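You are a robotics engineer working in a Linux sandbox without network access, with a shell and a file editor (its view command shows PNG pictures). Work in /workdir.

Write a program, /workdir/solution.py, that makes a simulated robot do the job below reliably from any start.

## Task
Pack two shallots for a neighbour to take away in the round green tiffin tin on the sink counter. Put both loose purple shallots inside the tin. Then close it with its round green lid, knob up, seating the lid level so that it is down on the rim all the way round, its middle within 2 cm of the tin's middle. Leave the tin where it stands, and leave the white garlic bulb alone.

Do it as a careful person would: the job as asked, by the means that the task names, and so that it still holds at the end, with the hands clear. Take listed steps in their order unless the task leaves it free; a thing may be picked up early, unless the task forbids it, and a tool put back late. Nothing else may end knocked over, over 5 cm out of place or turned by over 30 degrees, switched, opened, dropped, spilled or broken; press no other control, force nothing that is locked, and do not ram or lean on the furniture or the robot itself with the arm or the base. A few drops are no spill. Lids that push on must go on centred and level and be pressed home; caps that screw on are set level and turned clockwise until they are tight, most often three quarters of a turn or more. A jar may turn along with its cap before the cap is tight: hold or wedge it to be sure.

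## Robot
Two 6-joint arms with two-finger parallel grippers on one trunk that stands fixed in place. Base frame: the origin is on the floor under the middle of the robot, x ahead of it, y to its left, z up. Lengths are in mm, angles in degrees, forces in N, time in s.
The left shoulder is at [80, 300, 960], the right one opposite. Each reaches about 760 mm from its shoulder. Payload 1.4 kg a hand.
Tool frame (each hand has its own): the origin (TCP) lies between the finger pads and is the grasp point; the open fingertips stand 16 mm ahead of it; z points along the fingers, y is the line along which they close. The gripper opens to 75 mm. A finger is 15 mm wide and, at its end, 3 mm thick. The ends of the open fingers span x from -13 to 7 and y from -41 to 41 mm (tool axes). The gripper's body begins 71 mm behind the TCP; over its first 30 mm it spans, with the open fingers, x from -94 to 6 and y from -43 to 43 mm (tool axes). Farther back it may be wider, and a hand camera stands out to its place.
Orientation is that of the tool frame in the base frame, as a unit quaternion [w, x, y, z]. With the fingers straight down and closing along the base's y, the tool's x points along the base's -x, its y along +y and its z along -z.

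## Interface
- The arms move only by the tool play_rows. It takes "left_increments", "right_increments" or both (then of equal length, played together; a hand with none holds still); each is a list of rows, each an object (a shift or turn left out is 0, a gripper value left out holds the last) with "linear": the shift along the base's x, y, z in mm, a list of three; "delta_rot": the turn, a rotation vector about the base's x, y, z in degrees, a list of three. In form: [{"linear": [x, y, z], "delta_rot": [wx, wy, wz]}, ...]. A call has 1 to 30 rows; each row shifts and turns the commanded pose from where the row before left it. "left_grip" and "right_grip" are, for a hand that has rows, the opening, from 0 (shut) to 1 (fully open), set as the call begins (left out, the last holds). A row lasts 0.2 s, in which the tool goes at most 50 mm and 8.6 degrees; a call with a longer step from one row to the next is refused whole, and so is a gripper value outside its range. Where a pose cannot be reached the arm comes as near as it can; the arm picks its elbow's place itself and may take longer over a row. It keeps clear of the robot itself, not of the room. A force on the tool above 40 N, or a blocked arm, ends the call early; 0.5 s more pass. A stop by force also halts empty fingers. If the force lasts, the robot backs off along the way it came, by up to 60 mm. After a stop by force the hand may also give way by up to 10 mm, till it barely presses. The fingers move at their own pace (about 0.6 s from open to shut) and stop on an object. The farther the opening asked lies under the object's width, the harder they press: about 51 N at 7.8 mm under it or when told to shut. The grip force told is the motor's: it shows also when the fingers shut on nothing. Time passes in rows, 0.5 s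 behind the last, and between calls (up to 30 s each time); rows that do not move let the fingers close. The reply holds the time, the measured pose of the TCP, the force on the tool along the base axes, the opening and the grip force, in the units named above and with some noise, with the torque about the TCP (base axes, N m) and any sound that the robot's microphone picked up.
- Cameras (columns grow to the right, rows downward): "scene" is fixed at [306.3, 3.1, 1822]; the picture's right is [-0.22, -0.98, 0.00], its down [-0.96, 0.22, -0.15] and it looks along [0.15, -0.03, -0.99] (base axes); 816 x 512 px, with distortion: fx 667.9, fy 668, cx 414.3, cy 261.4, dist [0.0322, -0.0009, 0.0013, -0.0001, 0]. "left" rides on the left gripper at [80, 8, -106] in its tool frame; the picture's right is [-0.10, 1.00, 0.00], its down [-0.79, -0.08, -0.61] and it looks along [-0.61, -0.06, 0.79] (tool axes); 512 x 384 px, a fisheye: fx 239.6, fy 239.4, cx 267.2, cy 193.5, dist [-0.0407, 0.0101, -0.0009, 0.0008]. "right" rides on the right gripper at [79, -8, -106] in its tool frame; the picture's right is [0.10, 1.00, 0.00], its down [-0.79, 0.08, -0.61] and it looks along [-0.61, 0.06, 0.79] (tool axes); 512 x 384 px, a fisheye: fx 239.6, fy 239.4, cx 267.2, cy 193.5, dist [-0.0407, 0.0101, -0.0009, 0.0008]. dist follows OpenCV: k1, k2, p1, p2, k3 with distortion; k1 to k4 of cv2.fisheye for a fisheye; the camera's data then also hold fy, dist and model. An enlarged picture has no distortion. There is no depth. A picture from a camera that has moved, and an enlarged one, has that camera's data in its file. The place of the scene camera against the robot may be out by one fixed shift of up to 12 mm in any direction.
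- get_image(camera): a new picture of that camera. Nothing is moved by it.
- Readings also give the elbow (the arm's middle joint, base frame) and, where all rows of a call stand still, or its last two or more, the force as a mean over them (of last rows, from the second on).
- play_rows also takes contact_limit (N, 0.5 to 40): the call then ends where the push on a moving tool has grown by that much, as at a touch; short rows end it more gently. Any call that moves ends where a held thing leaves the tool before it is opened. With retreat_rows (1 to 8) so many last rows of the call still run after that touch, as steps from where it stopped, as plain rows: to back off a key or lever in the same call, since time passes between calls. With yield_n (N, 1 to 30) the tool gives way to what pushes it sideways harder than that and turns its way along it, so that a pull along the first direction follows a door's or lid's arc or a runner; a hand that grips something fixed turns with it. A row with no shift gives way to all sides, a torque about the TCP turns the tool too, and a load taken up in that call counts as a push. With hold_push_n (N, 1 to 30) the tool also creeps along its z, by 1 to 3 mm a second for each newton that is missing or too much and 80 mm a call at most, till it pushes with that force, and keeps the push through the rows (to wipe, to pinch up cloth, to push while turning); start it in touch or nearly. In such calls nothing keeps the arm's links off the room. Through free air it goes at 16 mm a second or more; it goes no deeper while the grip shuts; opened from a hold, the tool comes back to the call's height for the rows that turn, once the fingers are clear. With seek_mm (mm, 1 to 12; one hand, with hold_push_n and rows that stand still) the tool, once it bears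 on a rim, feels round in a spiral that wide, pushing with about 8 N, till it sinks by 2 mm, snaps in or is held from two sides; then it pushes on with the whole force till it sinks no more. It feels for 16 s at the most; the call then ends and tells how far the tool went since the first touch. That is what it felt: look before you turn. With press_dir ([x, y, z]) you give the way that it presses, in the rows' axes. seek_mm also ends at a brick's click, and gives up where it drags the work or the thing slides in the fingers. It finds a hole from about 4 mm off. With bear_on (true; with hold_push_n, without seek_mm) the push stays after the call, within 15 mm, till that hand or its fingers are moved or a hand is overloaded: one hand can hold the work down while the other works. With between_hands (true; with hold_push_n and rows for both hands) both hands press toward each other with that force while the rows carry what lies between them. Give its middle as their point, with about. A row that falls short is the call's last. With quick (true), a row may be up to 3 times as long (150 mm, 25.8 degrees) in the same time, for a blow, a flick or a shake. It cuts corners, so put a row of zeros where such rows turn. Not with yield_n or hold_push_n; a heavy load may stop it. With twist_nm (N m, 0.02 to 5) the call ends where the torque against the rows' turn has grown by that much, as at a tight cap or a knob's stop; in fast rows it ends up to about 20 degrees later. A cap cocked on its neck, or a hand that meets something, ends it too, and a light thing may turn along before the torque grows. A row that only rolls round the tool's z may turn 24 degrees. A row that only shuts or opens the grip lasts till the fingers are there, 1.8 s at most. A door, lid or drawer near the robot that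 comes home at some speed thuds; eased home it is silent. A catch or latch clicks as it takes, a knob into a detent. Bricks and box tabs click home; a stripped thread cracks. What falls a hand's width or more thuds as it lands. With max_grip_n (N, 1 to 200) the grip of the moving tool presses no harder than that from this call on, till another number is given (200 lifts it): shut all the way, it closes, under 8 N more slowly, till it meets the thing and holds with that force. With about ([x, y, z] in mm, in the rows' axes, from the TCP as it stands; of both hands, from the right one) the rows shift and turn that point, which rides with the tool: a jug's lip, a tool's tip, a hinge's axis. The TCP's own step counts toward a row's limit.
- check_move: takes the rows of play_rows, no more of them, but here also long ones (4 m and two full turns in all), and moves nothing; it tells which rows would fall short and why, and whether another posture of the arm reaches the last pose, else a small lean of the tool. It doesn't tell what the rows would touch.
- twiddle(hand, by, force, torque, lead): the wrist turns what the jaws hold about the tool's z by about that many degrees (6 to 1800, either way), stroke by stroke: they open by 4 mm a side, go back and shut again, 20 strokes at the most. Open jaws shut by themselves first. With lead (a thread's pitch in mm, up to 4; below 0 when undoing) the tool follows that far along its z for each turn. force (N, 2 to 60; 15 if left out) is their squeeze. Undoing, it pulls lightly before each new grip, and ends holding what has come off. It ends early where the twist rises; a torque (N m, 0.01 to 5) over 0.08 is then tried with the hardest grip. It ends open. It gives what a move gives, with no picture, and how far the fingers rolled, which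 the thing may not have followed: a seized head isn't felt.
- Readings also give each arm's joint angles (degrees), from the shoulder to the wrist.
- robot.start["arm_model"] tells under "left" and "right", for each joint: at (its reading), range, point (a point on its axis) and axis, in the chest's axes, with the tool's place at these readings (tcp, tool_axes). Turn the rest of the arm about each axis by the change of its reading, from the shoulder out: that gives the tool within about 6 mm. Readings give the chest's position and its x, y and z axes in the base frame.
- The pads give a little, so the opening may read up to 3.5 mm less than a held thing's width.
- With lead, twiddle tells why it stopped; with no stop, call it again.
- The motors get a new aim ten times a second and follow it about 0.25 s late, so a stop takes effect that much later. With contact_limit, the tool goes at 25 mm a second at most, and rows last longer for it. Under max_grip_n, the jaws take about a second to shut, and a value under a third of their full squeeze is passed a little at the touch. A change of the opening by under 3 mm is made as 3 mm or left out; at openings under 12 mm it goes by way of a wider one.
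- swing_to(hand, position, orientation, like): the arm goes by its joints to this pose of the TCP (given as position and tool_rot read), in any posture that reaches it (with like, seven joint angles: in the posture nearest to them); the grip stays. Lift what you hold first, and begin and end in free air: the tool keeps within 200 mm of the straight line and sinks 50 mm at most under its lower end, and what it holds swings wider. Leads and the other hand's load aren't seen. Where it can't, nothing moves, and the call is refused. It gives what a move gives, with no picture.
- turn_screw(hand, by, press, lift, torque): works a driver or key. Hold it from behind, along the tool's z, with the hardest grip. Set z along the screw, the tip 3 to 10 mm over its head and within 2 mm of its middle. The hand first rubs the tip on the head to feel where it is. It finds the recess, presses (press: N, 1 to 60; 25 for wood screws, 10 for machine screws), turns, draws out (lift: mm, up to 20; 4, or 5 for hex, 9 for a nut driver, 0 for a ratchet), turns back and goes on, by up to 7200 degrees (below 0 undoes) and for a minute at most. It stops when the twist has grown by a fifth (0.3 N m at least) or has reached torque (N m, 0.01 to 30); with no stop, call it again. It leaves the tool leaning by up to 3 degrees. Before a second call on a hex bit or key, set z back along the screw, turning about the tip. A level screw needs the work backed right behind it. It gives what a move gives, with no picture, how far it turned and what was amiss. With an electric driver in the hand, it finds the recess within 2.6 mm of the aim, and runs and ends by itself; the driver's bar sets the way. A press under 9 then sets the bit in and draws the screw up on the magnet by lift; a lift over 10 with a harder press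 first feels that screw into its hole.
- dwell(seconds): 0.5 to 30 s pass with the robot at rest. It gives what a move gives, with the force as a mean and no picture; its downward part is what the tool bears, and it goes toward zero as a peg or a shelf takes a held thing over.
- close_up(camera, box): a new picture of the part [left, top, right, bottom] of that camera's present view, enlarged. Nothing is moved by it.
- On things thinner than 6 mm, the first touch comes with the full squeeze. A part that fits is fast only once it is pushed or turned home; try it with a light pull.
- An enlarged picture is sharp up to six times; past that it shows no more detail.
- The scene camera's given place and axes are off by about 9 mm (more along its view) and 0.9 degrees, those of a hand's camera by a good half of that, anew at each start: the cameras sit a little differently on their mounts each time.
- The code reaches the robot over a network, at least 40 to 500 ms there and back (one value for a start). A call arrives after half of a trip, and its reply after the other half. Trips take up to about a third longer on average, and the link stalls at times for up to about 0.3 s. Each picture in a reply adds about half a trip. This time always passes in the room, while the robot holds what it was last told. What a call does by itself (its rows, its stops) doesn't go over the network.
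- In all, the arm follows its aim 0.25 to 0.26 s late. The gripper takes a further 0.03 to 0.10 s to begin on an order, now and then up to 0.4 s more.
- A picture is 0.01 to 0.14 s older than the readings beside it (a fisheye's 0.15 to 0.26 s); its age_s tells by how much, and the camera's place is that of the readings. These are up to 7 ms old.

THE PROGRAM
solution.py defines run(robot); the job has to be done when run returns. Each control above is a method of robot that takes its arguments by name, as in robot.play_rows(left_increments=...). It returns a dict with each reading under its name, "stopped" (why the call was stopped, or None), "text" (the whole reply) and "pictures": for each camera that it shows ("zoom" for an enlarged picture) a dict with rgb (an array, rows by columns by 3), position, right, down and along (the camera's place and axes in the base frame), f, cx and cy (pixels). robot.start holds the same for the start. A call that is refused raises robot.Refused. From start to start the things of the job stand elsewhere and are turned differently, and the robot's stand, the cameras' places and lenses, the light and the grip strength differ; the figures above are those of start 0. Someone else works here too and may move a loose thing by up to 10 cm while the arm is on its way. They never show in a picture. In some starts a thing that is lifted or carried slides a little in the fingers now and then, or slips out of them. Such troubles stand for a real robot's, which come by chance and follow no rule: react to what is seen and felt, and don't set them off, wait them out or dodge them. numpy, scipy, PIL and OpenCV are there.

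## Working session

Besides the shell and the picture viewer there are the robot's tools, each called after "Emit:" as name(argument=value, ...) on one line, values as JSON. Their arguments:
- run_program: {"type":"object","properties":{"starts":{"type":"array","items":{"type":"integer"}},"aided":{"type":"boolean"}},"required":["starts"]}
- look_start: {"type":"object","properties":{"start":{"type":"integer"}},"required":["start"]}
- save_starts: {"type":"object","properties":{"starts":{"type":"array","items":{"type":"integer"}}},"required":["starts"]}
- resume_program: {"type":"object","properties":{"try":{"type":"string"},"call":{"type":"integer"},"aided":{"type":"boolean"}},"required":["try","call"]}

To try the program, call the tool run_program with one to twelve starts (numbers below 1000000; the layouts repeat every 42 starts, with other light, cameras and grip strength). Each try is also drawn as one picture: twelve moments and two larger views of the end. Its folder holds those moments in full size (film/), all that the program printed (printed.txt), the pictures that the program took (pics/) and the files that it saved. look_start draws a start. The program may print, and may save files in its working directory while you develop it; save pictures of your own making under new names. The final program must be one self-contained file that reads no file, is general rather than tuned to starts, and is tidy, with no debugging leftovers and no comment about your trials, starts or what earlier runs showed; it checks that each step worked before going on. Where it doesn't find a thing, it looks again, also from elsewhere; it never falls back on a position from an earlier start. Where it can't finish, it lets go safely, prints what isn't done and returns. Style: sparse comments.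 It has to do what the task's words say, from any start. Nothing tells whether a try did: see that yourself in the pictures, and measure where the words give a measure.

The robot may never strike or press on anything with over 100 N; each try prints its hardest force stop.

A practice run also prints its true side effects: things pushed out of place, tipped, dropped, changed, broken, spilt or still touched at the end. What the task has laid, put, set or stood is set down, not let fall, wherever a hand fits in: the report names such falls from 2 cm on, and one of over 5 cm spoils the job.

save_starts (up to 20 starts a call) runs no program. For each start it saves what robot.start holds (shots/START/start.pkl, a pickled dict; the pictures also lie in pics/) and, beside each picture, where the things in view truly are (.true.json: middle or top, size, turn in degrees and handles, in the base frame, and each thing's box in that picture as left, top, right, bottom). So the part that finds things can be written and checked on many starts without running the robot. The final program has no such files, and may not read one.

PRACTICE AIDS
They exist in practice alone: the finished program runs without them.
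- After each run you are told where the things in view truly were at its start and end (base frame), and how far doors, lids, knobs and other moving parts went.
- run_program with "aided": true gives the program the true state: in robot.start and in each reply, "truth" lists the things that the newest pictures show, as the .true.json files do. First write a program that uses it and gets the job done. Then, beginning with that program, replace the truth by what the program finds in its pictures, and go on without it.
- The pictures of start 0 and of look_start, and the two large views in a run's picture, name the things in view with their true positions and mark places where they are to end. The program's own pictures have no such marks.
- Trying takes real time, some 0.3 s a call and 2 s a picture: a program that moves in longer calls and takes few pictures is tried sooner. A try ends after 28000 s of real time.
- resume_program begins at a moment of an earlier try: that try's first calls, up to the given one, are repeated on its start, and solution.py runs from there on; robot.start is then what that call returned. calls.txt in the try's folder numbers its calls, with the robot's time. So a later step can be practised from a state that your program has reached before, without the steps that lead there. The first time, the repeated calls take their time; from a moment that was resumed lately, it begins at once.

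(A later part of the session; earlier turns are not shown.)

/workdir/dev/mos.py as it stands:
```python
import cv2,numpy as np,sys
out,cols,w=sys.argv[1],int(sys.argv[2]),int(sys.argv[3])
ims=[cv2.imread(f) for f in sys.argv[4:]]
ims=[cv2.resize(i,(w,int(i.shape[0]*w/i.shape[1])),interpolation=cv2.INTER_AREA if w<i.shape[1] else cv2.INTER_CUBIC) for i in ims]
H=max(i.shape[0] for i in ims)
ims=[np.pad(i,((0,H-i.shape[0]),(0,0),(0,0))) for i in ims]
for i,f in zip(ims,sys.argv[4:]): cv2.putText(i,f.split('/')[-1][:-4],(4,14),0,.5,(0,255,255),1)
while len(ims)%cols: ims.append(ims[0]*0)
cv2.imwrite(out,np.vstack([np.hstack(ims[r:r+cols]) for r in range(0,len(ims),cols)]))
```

View /tmp/m.jpg

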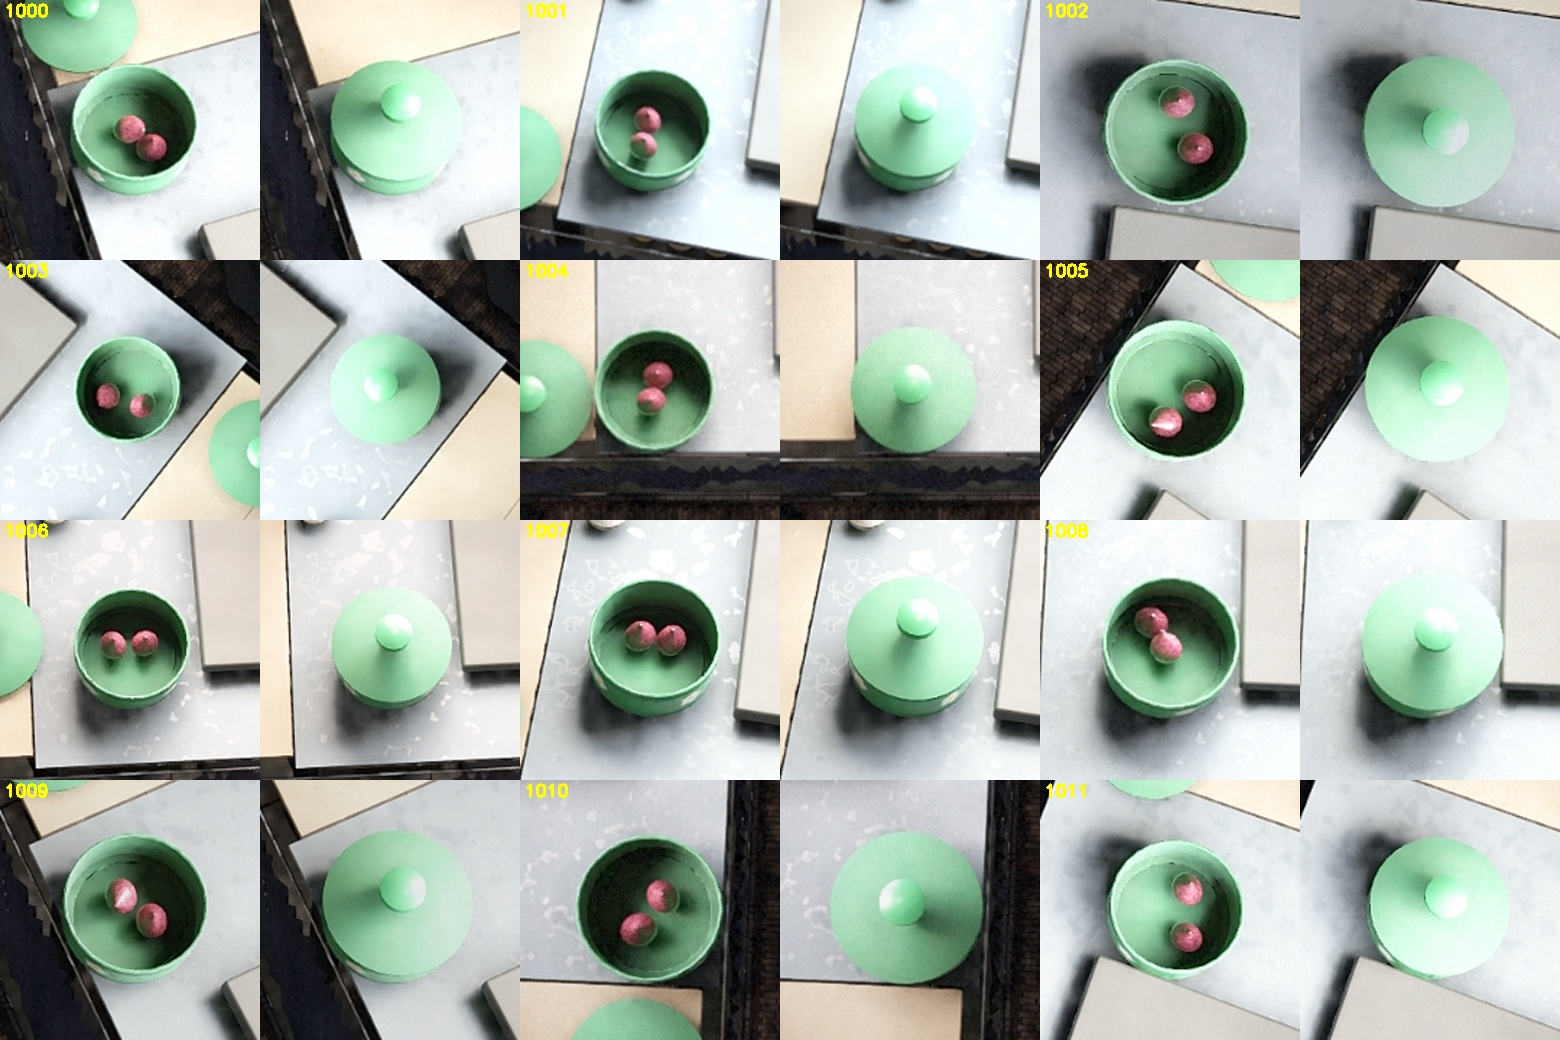

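Emit:
run_program(starts=[1012,1013,1014,1015,1016,1017,1018,1019,1020,1021])

```text
start 1012: the program ran to its end; ended at 326 s after 151 calls; force stops 0; side effects: none; picture: runs/019_start1012/film.png
truly, at the start (base frame, mm): shallot middle [678.0, 167.0, 880.0], turned 146.0 degrees; tiffin top [514.0, -70.0, 864.0], turned -68.0 degrees; shallot middle [463.0, -230.0, 881.0], turned 123.0 degrees; tiffin lid middle [487.0, 140.0, 888.0], turned -90.0 degrees; tiffin tin middle [514.0, -70.0, 890.0], turned -68.0 degrees; right stove knob middle [564.0, 353.0, 932.0], turned to -0.0 degrees (shut 0.0, open 160.0); garlic bulb middle [750.0, 30.0, 884.0], turned -90.0 degrees
truly, at the end (base frame, mm): tiffin lid middle [514.0, -71.0, 943.0], turned -112.0 degrees; tiffin tin middle [514.0, -70.0, 890.0], turned -68.0 degrees; right stove knob middle [564.0, 353.0, 932.0], turned to -0.0 degrees (shut 0.0, open 160.0); left stove knob middle [550.0, 753.0, 932.0], turned to -0.0 degrees (shut 0.0, open 160.0)
truly, parts that move: right stove knob turns from 0 (shut) to 160 (open) degrees: -0 at the start, -0 to -0 on the way, -0 at the end; left stove knob turns from 0 (shut) to 160 (open) degrees: -0 at the start, -0 to -0 on the way, -0 at the end; right counter curtain fold slides from 0 (shut) to 410 (open) mm: 0 at the start, 0 to 0 on the way, 0 at the end
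Trying again: the lid is not seen in the hand.
Trying again: the right arm stopped: stopped in row 8 (right hand): the held thing left the tool; the commanded pose is now the measured one.
Done: both shallots are in the tin and the lid is seated.

start 1013: the program ran to its end; ended at 202 s after 94 calls; force stops 0; side effects: none; picture: runs/019_start1013/film.png
truly, at the start (base frame, mm): shallot middle [502.0, -45.0, 880.0], turned -93.0 degrees; tiffin top [611.0, -100.0, 864.0], turned 102.0 degrees; shallot middle [447.0, -324.0, 881.0], turned 15.0 degrees; tiffin lid middle [487.0, 90.0, 888.0], turned -90.0 degrees; tiffin tin middle [611.0, -100.0, 890.0], turned 102.0 degrees; right stove knob middle [564.0, 303.0, 932.0], turned to -0.0 degrees (shut 0.0, open 160.0); left stove knob middle [550.0, 703.0, 932.0], turned to -0.0 degrees (shut 0.0, open 160.0)
truly, at the end (base frame, mm): shallot middle [632.0, -98.0, 884.0], turned -108.0 degrees; tiffin top [611.0, -100.0, 864.0], turned 102.0 degrees; shallot middle [600.0, -94.0, 885.0], turned 30.0 degrees; tiffin lid middle [609.0, -102.0, 943.0], turned -113.0 degrees; tiffin tin middle [611.0, -100.0, 890.0], turned 102.0 degrees; right stove knob middle [564.0, 303.0, 932.0], turned to -0.0 degrees (shut 0.0, open 160.0); left stove knob middle [550.0, 703.0, 932.0], turned to -0.0 degrees (shut 0.0, open 160.0)
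truly, parts that move: right stove knob turns from 0 (shut) to 160 (open) degrees: -0 at the start, -0 to -0 on the way, -0 at the end; left stove knob turns from 0 (shut) to 160 (open) degrees: -0 at the start, -0 to -0 on the way, -0 at the end; right counter curtain slides from 0 (shut) to 615 (open) mm: 0 at the start, 0 to 0 on the way, 0 at the end; right counter curtain fold slides from 0 (shut) to 410 (open) mm: 0 at the start, 0 to 0 on the way, 0 at the end
Done: both shallots are in the tin and the lid is seated.

start 1014: the program ran to its end; ended at 214 s after 98 calls; force stops 0; side effects: none; picture: runs/019_start1014/film.png
truly, at the start (base frame, mm): shallot middle [652.0, 70.0, 880.0], turned -171.0 degrees; tiffin top [594.0, -62.0, 864.0], turned 96.0 degrees; shallot middle [457.0, -164.0, 881.0], turned -81.0 degrees; tiffin lid middle [487.0, 90.0, 888.0], turned -90.0 degrees; tiffin tin middle [594.0, -62.0, 890.0], turned 96.0 degrees; right stove knob middle [564.0, 303.0, 932.0], turned to -0.0 degrees (shut 0.0, open 160.0)
truly, at the end (base frame, mm): shallot middle [623.0, -79.0, 884.0], turned -166.0 degrees; tiffin lid middle [594.0, -62.0, 943.0], turned -109.0 degrees; tiffin tin middle [594.0, -62.0, 890.0], turned 96.0 degrees; right stove knob middle [564.0, 303.0, 932.0], turned to -0.0 degrees (shut 0.0, open 160.0)
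truly, parts that move: right stove knob turns from 0 (shut) to 160 (open) degrees: -0 at the start, -0 to -0 on the way, -0 at the end; left stove knob turns from 0 (shut) to 160 (open) degrees: -0 at the start, -0 to -0 on the way, -0 at the end
Done: both shallots are in the tin and the lid is seated.

start 1015: the program ran to its end; ended at 235 s after 101 calls; force stops 0; side effects: none; picture: runs/019_start1015/film.png
truly, at the start (base frame, mm): shallot middle [572.0, 167.0, 880.0], turned -79.0 degrees; tiffin top [498.0, -15.0, 864.0], turned -179.0 degrees; shallot middle [504.0, -249.0, 881.0], turned 127.0 degrees; tiffin lid middle [494.0, 144.0, 888.0], turned -85.0 degrees; tiffin tin middle [498.0, -15.0, 890.0], turned -179.0 degrees; right stove knob middle [564.0, 353.0, 932.0], turned to -0.0 degrees (shut 0.0, open 160.0); garlic bulb middle [750.0, 30.0, 884.0], turned -90.0 degrees
truly, at the end (base frame, mm): tiffin lid middle [497.0, -14.0, 943.0], turned -100.0 degrees; tiffin tin middle [498.0, -15.0, 890.0], turned -179.0 degrees; right stove knob middle [564.0, 353.0, 932.0], turned to -0.0 degrees (shut 0.0, open 160.0)
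truly, parts that move: right stove knob turns from 0 (shut) to 160 (open) degrees: -0 at the start, -0 to -0 on the way, -0 at the end; left stove knob turns from 0 (shut) to 160 (open) degrees: -0 at the start, -0 to -0 on the way, -0 at the end
Done: both shallots are in the tin and the lid is seated.

start 1016: the program ran to its end; ended at 217 s after 98 calls; force stops 0; side effects: none; picture: runs/019_start1016/film.png
truly, at the start (base frame, mm): shallot middle [650.0, -4.0, 880.0], turned 94.0 degrees; tiffin top [525.0, -58.0, 864.0], turned 5.0 degrees; shallot middle [496.0, -185.0, 881.0], turned -35.0 degrees; tiffin lid middle [533.0, 103.0, 888.0], turned -178.0 degrees; tiffin tin middle [525.0, -58.0, 890.0], turned 5.0 degrees; right stove knob middle [614.0, 303.0, 932.0], turned to -0.0 degrees (shut 0.0, open 160.0)
truly, at the end (base frame, mm): shallot middle [540.0, -73.0, 884.0], turned 54.0 degrees; tiffin top [525.0, -58.0, 864.0], turned 5.0 degrees; shallot middle [536.0, -35.0, 885.0], turned 30.0 degrees; tiffin lid middle [527.0, -58.0, 943.0], turned 170.0 degrees; tiffin tin middle [525.0, -58.0, 890.0], turned 5.0 degrees
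truly, parts that move: right stove knob turns from 0 (shut) to 160 (open) degrees: -0 at the start, -0 to -0 on the way, -0 at the end; left stove knob turns from 0 (shut) to 160 (open) degrees: -0 at the start, -0 to -0 on the way, -0 at the end
Done: both shallots are in the tin and the lid is seated.

start 1017: the program ran to its end; ended at 223 s after 99 calls; force stops 0; side effects: none; picture: runs/019_start1017/film.png
truly, at the start (base frame, mm): shallot middle [566.0, 100.0, 880.0], turned 156.0 degrees; tiffin top [490.0, -23.0, 864.0], turned 106.0 degrees; shallot middle [447.0, -174.0, 881.0], turned -140.0 degrees; tiffin lid middle [438.0, 157.0, 888.0], turned 6.0 degrees; tiffin tin middle [490.0, -23.0, 890.0], turned 106.0 degrees; right stove knob middle [514.0, 353.0, 932.0], turned to -0.0 degrees (shut 0.0, open 160.0); garlic bulb middle [700.0, 30.0, 884.0], turned -90.0 degrees
truly, at the end (base frame, mm): tiffin lid middle [491.0, -23.0, 943.0], turned -10.0 degrees; tiffin tin middle [490.0, -23.0, 890.0], turned 106.0 degrees; right stove knob middle [514.0, 353.0, 932.0], turned to -0.0 degrees (shut 0.0, open 160.0)
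truly, parts that move: right stove knob turns from 0 (shut) to 160 (open) degrees: -0 at the start, -0 to -0 on the way, -0 at the end; left stove knob turns from 0 (shut) to 160 (open) degrees: -0 at the start, -0 to -0 on the way, -0 at the end
Done: both shallots are in the tin and the lid is seated.

start 1018: the program ran to its end; ended at 239 s after 96 calls; force stops 0; side effects: none; picture: runs/019_start1018/film.png
truly, at the start (base frame, mm): shallot middle [600.0, 83.0, 880.0], turned 42.0 degrees; tiffin top [498.0, 61.0, 864.0], turned -91.0 degrees; shallot middle [418.0, -64.0, 881.0], turned 141.0 degrees; tiffin lid middle [448.0, 220.0, 888.0], turned -97.0 degrees; tiffin tin middle [498.0, 61.0, 890.0], turned -91.0 degrees; right stove knob middle [514.0, 403.0, 932.0], turned to -0.0 degrees (shut 0.0, open 160.0); garlic bulb middle [700.0, 80.0, 884.0], turned -90.0 degrees
truly, at the end (base frame, mm): tiffin lid middle [498.0, 60.0, 943.0], turned -114.0 degrees; tiffin tin middle [498.0, 61.0, 890.0], turned -91.0 degrees; right stove knob middle [514.0, 403.0, 932.0], turned to -0.0 degrees (shut 0.0, open 160.0)
truly, parts that move: right stove knob turns from 0 (shut) to 160 (open) degrees: -0 at the start, -0 to -0 on the way, -0 at the end; left stove knob turns from 0 (shut) to 160 (open) degrees: -0 at the start, -0 to -0 on the way, -0 at the end
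Done: both shallots are in the tin and the lid is seated.

start 1019: the program ran to its end; ended at 251 s after 102 calls; force stops 0; side effects: none; picture: runs/019_start1019/film.png
truly, at the start (base frame, mm): shallot middle [647.0, 88.0, 880.0], turned 145.0 degrees; tiffin top [584.0, -40.0, 864.0], turned 85.0 degrees; shallot middle [503.0, -148.0, 881.0], turned 7.0 degrees; tiffin lid middle [526.0, 169.0, 888.0], turned 12.0 degrees; tiffin tin middle [584.0, -40.0, 890.0], turned 85.0 degrees; right stove knob middle [564.0, 353.0, 932.0], turned to -0.0 degrees (shut 0.0, open 160.0); garlic bulb middle [750.0, 30.0, 884.0], turned -90.0 degrees
truly, at the end (base frame, mm): shallot middle [613.0, -56.0, 884.0], turned 126.0 degrees; tiffin top [584.0, -40.0, 864.0], turned 85.0 degrees; shallot middle [579.0, -28.0, 885.0], turned 7.0 degrees; tiffin lid middle [585.0, -38.0, 943.0], turned -3.0 degrees; tiffin tin middle [584.0, -40.0, 890.0], turned 85.0 degrees; right stove knob middle [564.0, 353.0, 932.0], turned to -0.0 degrees (shut 0.0, open 160.0)
truly, parts that move: right stove knob turns from 0 (shut) to 160 (open) degrees: -0 at the start, -0 to -0 on the way, -0 at the end; left stove knob turns from 0 (shut) to 160 (open) degrees: -0 at the start, -0 to -0 on the way, -0 at the end
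Done: both shallots are in the tin and the lid is seated.

start 1020: the program ran to its end; ended at 209 s after 91 calls; force stops 0; side effects: none; picture: runs/019_start1020/film.png
truly, at the start (base frame, mm): shallot middle [638.0, 105.0, 880.0], turned -71.0 degrees; tiffin top [437.0, -50.0, 864.0], turned 87.0 degrees; shallot middle [463.0, -209.0, 881.0], turned 111.0 degrees; tiffin lid middle [446.0, 166.0, 888.0], turned -72.0 degrees; tiffin tin middle [437.0, -50.0, 890.0], turned 87.0 degrees; right stove knob middle [514.0, 353.0, 932.0], turned to -0.0 degrees (shut 0.0, open 160.0); garlic bulb middle [700.0, 30.0, 884.0], turned -90.0 degrees
truly, at the end (base frame, mm): tiffin lid middle [439.0, -49.0, 943.0], turned -94.0 degrees; tiffin tin middle [437.0, -50.0, 890.0], turned 87.0 degrees; right stove knob middle [514.0, 353.0, 932.0], turned to -0.0 degrees (shut 0.0, open 160.0)
truly, parts that move: right stove knob turns from 0 (shut) to 160 (open) degrees: -0 at the start, -0 to -0 on the way, -0 at the end; left stove knob turns from 0 (shut) to 160 (open) degrees: -0 at the start, -0 to -0 on the way, -0 at the end
Done: both shallots are in the tin and the lid is seated.

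start 1021: the program ran to its end; ended at 226 s after 104 calls; force stops 0; side effects: none; picture: runs/019_start1021/film.png
truly, at the start (base frame, mm): shallot middle [650.0, 117.0, 880.0], turned 102.0 degrees; tiffin top [637.0, -15.0, 864.0], turned -10.0 degrees; shallot middle [504.0, -239.0, 881.0], turned -178.0 degrees; tiffin lid middle [532.0, 153.0, 888.0], turned -89.0 degrees; tiffin tin middle [637.0, -15.0, 890.0], turned -10.0 degrees; right stove knob middle [614.0, 353.0, 932.0], turned to -0.0 degrees (shut 0.0, open 160.0)
truly, at the end (base frame, mm): shallot middle [668.0, -34.0, 884.0], turned 106.0 degrees; tiffin top [638.0, -14.0, 864.0], turned -11.0 degrees; shallot middle [652.0, 13.0, 885.0], turned -157.0 degrees; tiffin lid middle [639.0, -13.0, 943.0], turned -106.0 degrees; tiffin tin middle [638.0, -14.0, 890.0], turned -11.0 degrees; right stove knob middle [614.0, 353.0, 932.0], turned to -0.0 degrees (shut 0.0, open 160.0)
truly, parts that move: right stove knob turns from 0 (shut) to 160 (open) degrees: -0 at the start, -0 to -0 on the way, -0 at the end; left stove knob turns from 0 (shut) to 160 (open) degrees: -0 at the start, -0 to -0 on the way, -0 at the end; right counter curtain fold slides from 0 (shut) to 410 (open) mm: 0 at the start, 0 to 0 on the way, 0 at the end
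Done: both shallots are in the tin and the lid is seated.
```

```bash
cd /workdir; d=runs/019_start1012; ls $d/pics/*.png | sed 's/.*\///' | tr '\n' ' '; echo; sed -n 70,112p $d/calls.txt | tr '\n' ';' | cut -c1-1500; python3 dev/mos.py /tmp/m.jpg 4 400 $(ls $d/pics/*.png | sed -n 22,37p)
```

```text
000_left.png 000_right.png 000_scene.png 002_left.png 005_left.png 007_right.png 010_right.png 011_scene.png 014_left.png 018_right.png 023_left.png 026_left.png 041_left.png 055_scene.png 058_right.png 060_right.png 070_right.png 082_scene.png 083_scene.png 087_right.png 089_right.png 099_right.png 109_scene.png 111_left.png 112_left.png 117_right.png 120_right.png 130_right.png 137_scene.png 139_left.png 140_left.png 145_right.png 148_right.png 157_right.png 160_right.png 164_right.png 167_right.png 170_right.png 176_scene.png 178_right.png 179_right.png 181_right.png 
70 161.7 s play_rows;71 163.1 s play_rows;72 164.2 s play_rows;73 166.0 s play_rows;74 169.3 s play_rows;75 171.1 s play_rows;76 173.0 s play_rows;77 173.1 s get_image;78 174.5 s play_rows;79 176.5 s play_rows;80 178.7 s play_rows;81 180.2 s play_rows;82 181.8 s play_rows;83 183.7 s play_rows;84 190.3 s play_rows;85 192.0 s play_rows;86 192.1 s get_image;87 196.6 s play_rows;88 196.7 s get_image;89 197.6 s get_image;90 205.8 s play_rows;91 212.4 s play_rows;92 214.2 s play_rows;93 214.2 s get_image;94 216.6 s play_rows;95 216.7 s get_image;96 218.5 s play_rows;97 220.4 s play_rows;98 221.6 s play_rows;99 222.7 s play_rows;100 223.9 s play_rows;101 227.2 s play_rows;102 229.0 s play_rows;103 230.8 s play_rows;104 230.8 s get_image;105 235.1 s play_rows;106 237.0 s play_rows;107 243.6 s play_rows;108 244.6 s play_rows;109 245.3 s swing_to;110 245.4 s get_image;111 250.3 s play_rows;112 250.4 s get_image;
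```

View /tmp/m.jpg

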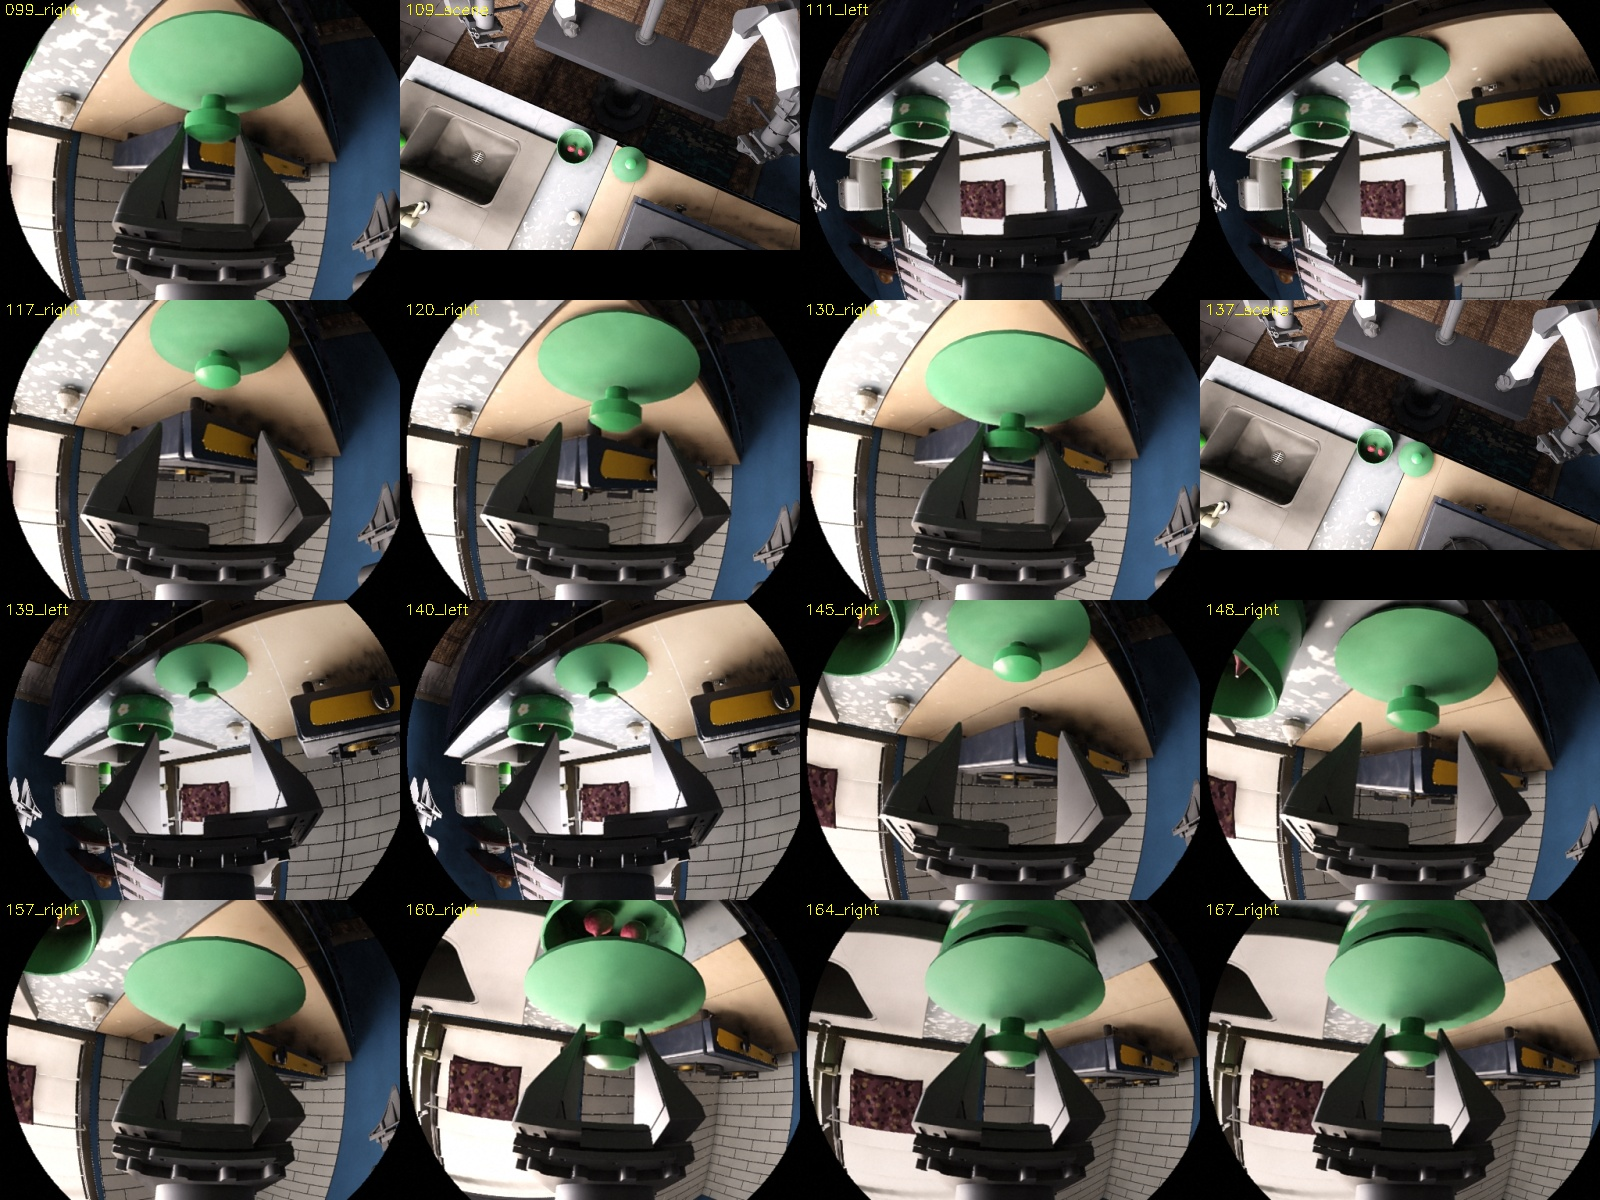

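Emit:
run_program(starts=[1022,1023,1024,1025,1026,1027,1028,1029,1030,1031])

```text
start 1022: the program ran to its end; ended at 199 s after 91 calls; force stops 0; side effects: none; picture: runs/020_start1022/film.png
truly, at the start (base frame, mm): shallot middle [557.0, 62.0, 880.0], turned -119.0 degrees; tiffin top [435.0, -55.0, 864.0], turned 64.0 degrees; shallot middle [410.0, -207.0, 881.0], turned -152.0 degrees; tiffin lid middle [444.0, 148.0, 888.0], turned 95.0 degrees; tiffin tin middle [435.0, -55.0, 890.0], turned 64.0 degrees; garlic bulb middle [700.0, 30.0, 884.0], turned -90.0 degrees
truly, at the end (base frame, mm): shallot middle [454.0, -71.0, 884.0], turned -155.0 degrees; tiffin top [435.0, -55.0, 864.0], turned 64.0 degrees; shallot middle [421.0, -47.0, 885.0], turned -176.0 degrees; tiffin lid middle [436.0, -56.0, 943.0], turned 78.0 degrees; tiffin tin middle [435.0, -55.0, 890.0], turned 64.0 degrees; right stove knob middle [514.0, 353.0, 932.0], turned to -0.0 degrees (shut 0.0, open 160.0)
truly, parts that move: right stove knob turns from 0 (shut) to 160 (open) degrees: -0 at the start, -0 to -0 on the way, -0 at the end; left stove knob turns from 0 (shut) to 160 (open) degrees: -0 at the start, -0 to -0 on the way, -0 at the end; right counter curtain fold slides from 0 (shut) to 410 (open) mm: 0 at the start, 0 to 0 on the way, 0 at the end
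Done: both shallots are in the tin and the lid is seated.

start 1023: the program ran to its end; ended at 240 s after 112 calls; force stops 0; side effects: none; picture: runs/020_start1023/film.png
truly, at the start (base frame, mm): shallot middle [634.0, 94.0, 880.0], turned -54.0 degrees; tiffin top [524.0, -38.0, 864.0], turned -89.0 degrees; shallot middle [474.0, -249.0, 881.0], turned -85.0 degrees; tiffin lid middle [488.0, 167.0, 888.0], turned -11.0 degrees; tiffin tin middle [524.0, -38.0, 890.0], turned -89.0 degrees; right stove knob middle [564.0, 353.0, 932.0], turned to -0.0 degrees (shut 0.0, open 160.0); garlic bulb middle [750.0, 30.0, 884.0], turned -90.0 degrees
truly, at the end (base frame, mm): tiffin lid middle [523.0, -38.0, 943.0], turned -28.0 degrees; tiffin tin middle [524.0, -38.0, 890.0], turned -89.0 degrees; right stove knob middle [564.0, 353.0, 932.0], turned to -0.0 degrees (shut 0.0, open 160.0)
truly, parts that move: right stove knob turns from 0 (shut) to 160 (open) degrees: -0 at the start, -0 to -0 on the way, -0 at the end; left stove knob turns from 0 (shut) to 160 (open) degrees: -0 at the start, -0 to -0 on the way, -0 at the end; right counter curtain fold slides from 0 (shut) to 410 (open) mm: 0 at the start, 0 to 0 on the way, 0 at the end
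Trying again: the left arm stopped: stopped in row 5 (left hand): the held thing left the tool; the commanded pose is now the measured one.
Done: both shallots are in the tin and the lid is seated.

start 1024: the program ran to its end; ended at 224 s after 100 calls; force stops 0; side effects: none; picture: runs/020_start1024/film.png
truly, at the start (base frame, mm): shallot middle [683.0, 47.0, 880.0], turned -111.0 degrees; tiffin top [529.0, -57.0, 864.0], turned 89.0 degrees; shallot middle [507.0, -259.0, 881.0], turned -73.0 degrees; tiffin lid middle [487.0, 140.0, 888.0], turned -90.0 degrees; tiffin tin middle [529.0, -57.0, 890.0], turned 89.0 degrees; right stove knob middle [564.0, 353.0, 932.0], turned to -0.0 degrees (shut 0.0, open 160.0); garlic bulb middle [750.0, 30.0, 884.0], turned -90.0 degrees
truly, at the end (base frame, mm): shallot middle [549.0, -73.0, 884.0], turned -95.0 degrees; tiffin top [529.0, -57.0, 864.0], turned 89.0 degrees; shallot middle [535.0, -49.0, 884.0], turned -87.0 degrees; tiffin lid middle [527.0, -57.0, 943.0], turned -108.0 degrees; tiffin tin middle [529.0, -57.0, 890.0], turned 89.0 degrees; right stove knob middle [564.0, 353.0, 932.0], turned to -0.0 degrees (shut 0.0, open 160.0)
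truly, parts that move: right stove knob turns from 0 (shut) to 160 (open) degrees: -0 at the start, -0 to -0 on the way, -0 at the end; left stove knob turns from 0 (shut) to 160 (open) degrees: -0 at the start, -0 to -0 on the way, -0 at the end
Done: both shallots are in the tin and the lid is seated.

start 1025: the program ran to its end; ended at 235 s after 121 calls; force stops 0; side effects: none; picture: runs/020_start1025/film.png
truly, at the start (base frame, mm): shallot middle [735.0, 79.0, 880.0], turned -146.0 degrees; tiffin top [573.0, -7.0, 864.0], turned -138.0 degrees; shallot middle [510.0, -172.0, 881.0], turned 129.0 degrees; tiffin lid middle [586.0, 215.0, 888.0], turned 97.0 degrees; tiffin tin middle [573.0, -7.0, 890.0], turned -138.0 degrees; right stove knob middle [614.0, 403.0, 932.0], turned to -0.0 degrees (shut 0.0, open 160.0)
truly, at the end (base frame, mm): tiffin lid middle [574.0, -7.0, 943.0], turned 75.0 degrees; tiffin tin middle [573.0, -7.0, 890.0], turned -138.0 degrees; right stove knob middle [614.0, 403.0, 932.0], turned to -0.0 degrees (shut 0.0, open 160.0)
truly, parts that move: right stove knob turns from 0 (shut) to 160 (open) degrees: -0 at the start, -0 to -0 on the way, -0 at the end; right counter curtain fold slides from 0 (shut) to 410 (open) mm: 0 at the start, 0 to 0 on the way, 0 at the end
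Done: both shallots are in the tin and the lid is seated.

start 1026: the program ran to its end; ended at 206 s after 97 calls; force stops 0; side effects: none; picture: runs/020_start1026/film.png
truly, at the start (base frame, mm): shallot middle [629.0, 169.0, 880.0], turned -76.0 degrees; tiffin top [490.0, 0.0, 864.0], turned -90.0 degrees; shallot middle [462.0, -133.0, 881.0], turned -92.0 degrees; tiffin lid middle [487.0, 140.0, 888.0], turned -90.0 degrees; tiffin tin middle [490.0, 0.0, 890.0], turned -90.0 degrees; garlic bulb middle [750.0, 30.0, 884.0], turned -90.0 degrees
truly, at the end (base frame, mm): tiffin lid middle [491.0, 0.0, 943.0], turned -104.0 degrees; tiffin tin middle [490.0, 0.0, 890.0], turned -90.0 degrees
truly, parts that move: right stove knob turns from 0 (shut) to 160 (open) degrees: -0 at the start, -0 to -0 on the way, -0 at the end; left stove knob turns from 0 (shut) to 160 (open) degrees: -0 at the start, -0 to -0 on the way, -0 at the end
Done: both shallots are in the tin and the lid is seated.

start 1027: the program ran to its end; ended at 223 s after 101 calls; force stops 0; side effects: none; picture: runs/020_start1027/film.png
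truly, at the start (base frame, mm): shallot middle [669.0, -75.0, 880.0], turned -28.0 degrees; tiffin top [540.0, -50.0, 864.0], turned -90.0 degrees; shallot middle [536.0, -176.0, 881.0], turned 107.0 degrees; tiffin lid middle [537.0, 90.0, 888.0], turned -90.0 degrees; tiffin tin middle [540.0, -50.0, 890.0], turned -90.0 degrees
truly, at the end (base frame, mm): tiffin lid middle [540.0, -49.0, 943.0], turned -102.0 degrees; tiffin tin middle [540.0, -50.0, 890.0], turned -90.0 degrees
truly, parts that move: left stove knob turns from 0 (shut) to 160 (open) degrees: -0 at the start, -0 to -0 on the way, -0 at the end; right stove knob turns from 0 (shut) to 160 (open) degrees: -0 at the start, -0 to -0 on the way, -0 at the end
Done: both shallots are in the tin and the lid is seated.

start 1028: the program ran to its end; ended at 235 s after 100 calls; force stops 0; side effects: none; picture: runs/020_start1028/film.png
truly, at the start (base frame, mm): shallot middle [697.0, 178.0, 880.0], turned 170.0 degrees; tiffin top [585.0, 28.0, 864.0], turned 106.0 degrees; shallot middle [466.0, -128.0, 881.0], turned -10.0 degrees; tiffin lid middle [487.0, 190.0, 888.0], turned -90.0 degrees; tiffin tin middle [585.0, 28.0, 890.0], turned 106.0 degrees; right stove knob middle [564.0, 403.0, 932.0], turned to -0.0 degrees (shut 0.0, open 160.0); garlic bulb middle [750.0, 80.0, 884.0], turned -90.0 degrees
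truly, at the end (base frame, mm): tiffin lid middle [585.0, 27.0, 943.0], turned -103.0 degrees; tiffin tin middle [585.0, 28.0, 890.0], turned 106.0 degrees; right stove knob middle [564.0, 403.0, 932.0], turned to -0.0 degrees (shut 0.0, open 160.0); left stove knob middle [550.0, 803.0, 932.0], turned to -0.0 degrees (shut 0.0, open 160.0)
truly, parts that move: right stove knob turns from 0 (shut) to 160 (open) degrees: -0 at the start, -0 to -0 on the way, -0 at the end; left stove knob turns from 0 (shut) to 160 (open) degrees: -0 at the start, -0 to -0 on the way, -0 at the end; right counter curtain fold slides from 0 (shut) to 410 (open) mm: 0 at the start, 0 to 0 on the way, 0 at the end
Done: both shallots are in the tin and the lid is seated.

start 1029: the program ran to its end; ended at 247 s after 111 calls; force stops 0; side effects: none; picture: runs/020_start1029/film.png
truly, at the start (base frame, mm): shallot middle [595.0, 113.0, 880.0], turned 100.0 degrees; tiffin top [538.0, -19.0, 864.0], turned 6.0 degrees; shallot middle [467.0, -135.0, 881.0], turned 165.0 degrees; tiffin lid middle [487.0, 140.0, 888.0], turned -90.0 degrees; tiffin tin middle [538.0, -19.0, 890.0], turned 6.0 degrees; right stove knob middle [564.0, 353.0, 932.0], turned to -0.0 degrees (shut 0.0, open 160.0); garlic bulb middle [750.0, 30.0, 884.0], turned -90.0 degrees
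truly, at the end (base frame, mm): tiffin lid middle [538.0, -17.0, 943.0], turned -100.0 degrees; tiffin tin middle [538.0, -19.0, 890.0], turned 6.0 degrees; right stove knob middle [564.0, 353.0, 932.0], turned to -0.0 degrees (shut 0.0, open 160.0)
truly, parts that move: right stove knob turns from 0 (shut) to 160 (open) degrees: -0 at the start, -0 to -0 on the way, -0 at the end; left stove knob turns from 0 (shut) to 160 (open) degrees: -0 at the start, -0 to -0 on the way, -0 at the end
Trying again: the left arm stopped: stopped in row 6 (left hand): the held thing left the tool; the commanded pose is now the measured one.
Done: both shallots are in the tin and the lid is seated.

start 1030: the program ran to its end; ended at 218 s after 102 calls; force stops 0; side effects: none; picture: runs/020_start1030/film.png
truly, at the start (base frame, mm): shallot middle [694.0, -3.0, 880.0], turned -175.0 degrees; tiffin top [563.0, -60.0, 864.0], turned -91.0 degrees; shallot middle [472.0, -187.0, 881.0], turned -60.0 degrees; tiffin lid middle [487.0, 90.0, 888.0], turned -90.0 degrees; tiffin tin middle [563.0, -60.0, 890.0], turned -91.0 degrees; right stove knob middle [564.0, 303.0, 932.0], turned to -0.0 degrees (shut 0.0, open 160.0); left stove knob middle [550.0, 703.0, 932.0], turned to -0.0 degrees (shut 0.0, open 160.0); garlic bulb middle [750.0, -20.0, 884.0], turned -90.0 degrees
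truly, at the end (base frame, mm): shallot middle [587.0, -84.0, 884.0], turned 176.0 degrees; tiffin top [563.0, -60.0, 864.0], turned -91.0 degrees; shallot middle [576.0, -42.0, 885.0], turned -2.0 degrees; tiffin lid middle [564.0, -61.0, 943.0], turned -107.0 degrees; tiffin tin middle [563.0, -60.0, 890.0], turned -91.0 degrees; right stove knob middle [564.0, 303.0, 932.0], turned to -0.0 degrees (shut 0.0, open 160.0); left stove knob middle [550.0, 703.0, 932.0], turned to -0.0 degrees (shut 0.0, open 160.0)
truly, parts that move: right stove knob turns from 0 (shut) to 160 (open) degrees: -0 at the start, -0 to -0 on the way, -0 at the end; left stove knob turns from 0 (shut) to 160 (open) degrees: -0 at the start, -0 to -0 on the way, -0 at the end
Done: both shallots are in the tin and the lid is seated.

start 1031: the program ran to its end; ended at 215 s after 93 calls; force stops 0; side effects: none; picture: runs/020_start1031/film.png
truly, at the start (base frame, mm): shallot middle [663.0, 58.0, 880.0], turned 67.0 degrees; tiffin top [490.0, 0.0, 864.0], turned -90.0 degrees; shallot middle [511.0, -105.0, 881.0], turned -53.0 degrees; tiffin lid middle [487.0, 140.0, 888.0], turned -90.0 degrees; tiffin tin middle [490.0, 0.0, 890.0], turned -90.0 degrees; right stove knob middle [564.0, 353.0, 932.0], turned to -0.0 degrees (shut 0.0, open 160.0); garlic bulb middle [750.0, 30.0, 884.0], turned -90.0 degrees
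truly, at the end (base frame, mm): tiffin lid middle [491.0, 1.0, 943.0], turned -104.0 degrees; tiffin tin middle [490.0, 0.0, 890.0], turned -90.0 degrees; right stove knob middle [564.0, 353.0, 932.0], turned to -0.0 degrees (shut 0.0, open 160.0)
truly, parts that move: right stove knob turns from 0 (shut) to 160 (open) degrees: -0 at the start, -0 to -0 on the way, -0 at the end; left stove knob turns from 0 (shut) to 160 (open) degrees: -0 at the start, -0 to -0 on the way, -0 at the end
Done: both shallots are in the tin and the lid is seated.
```

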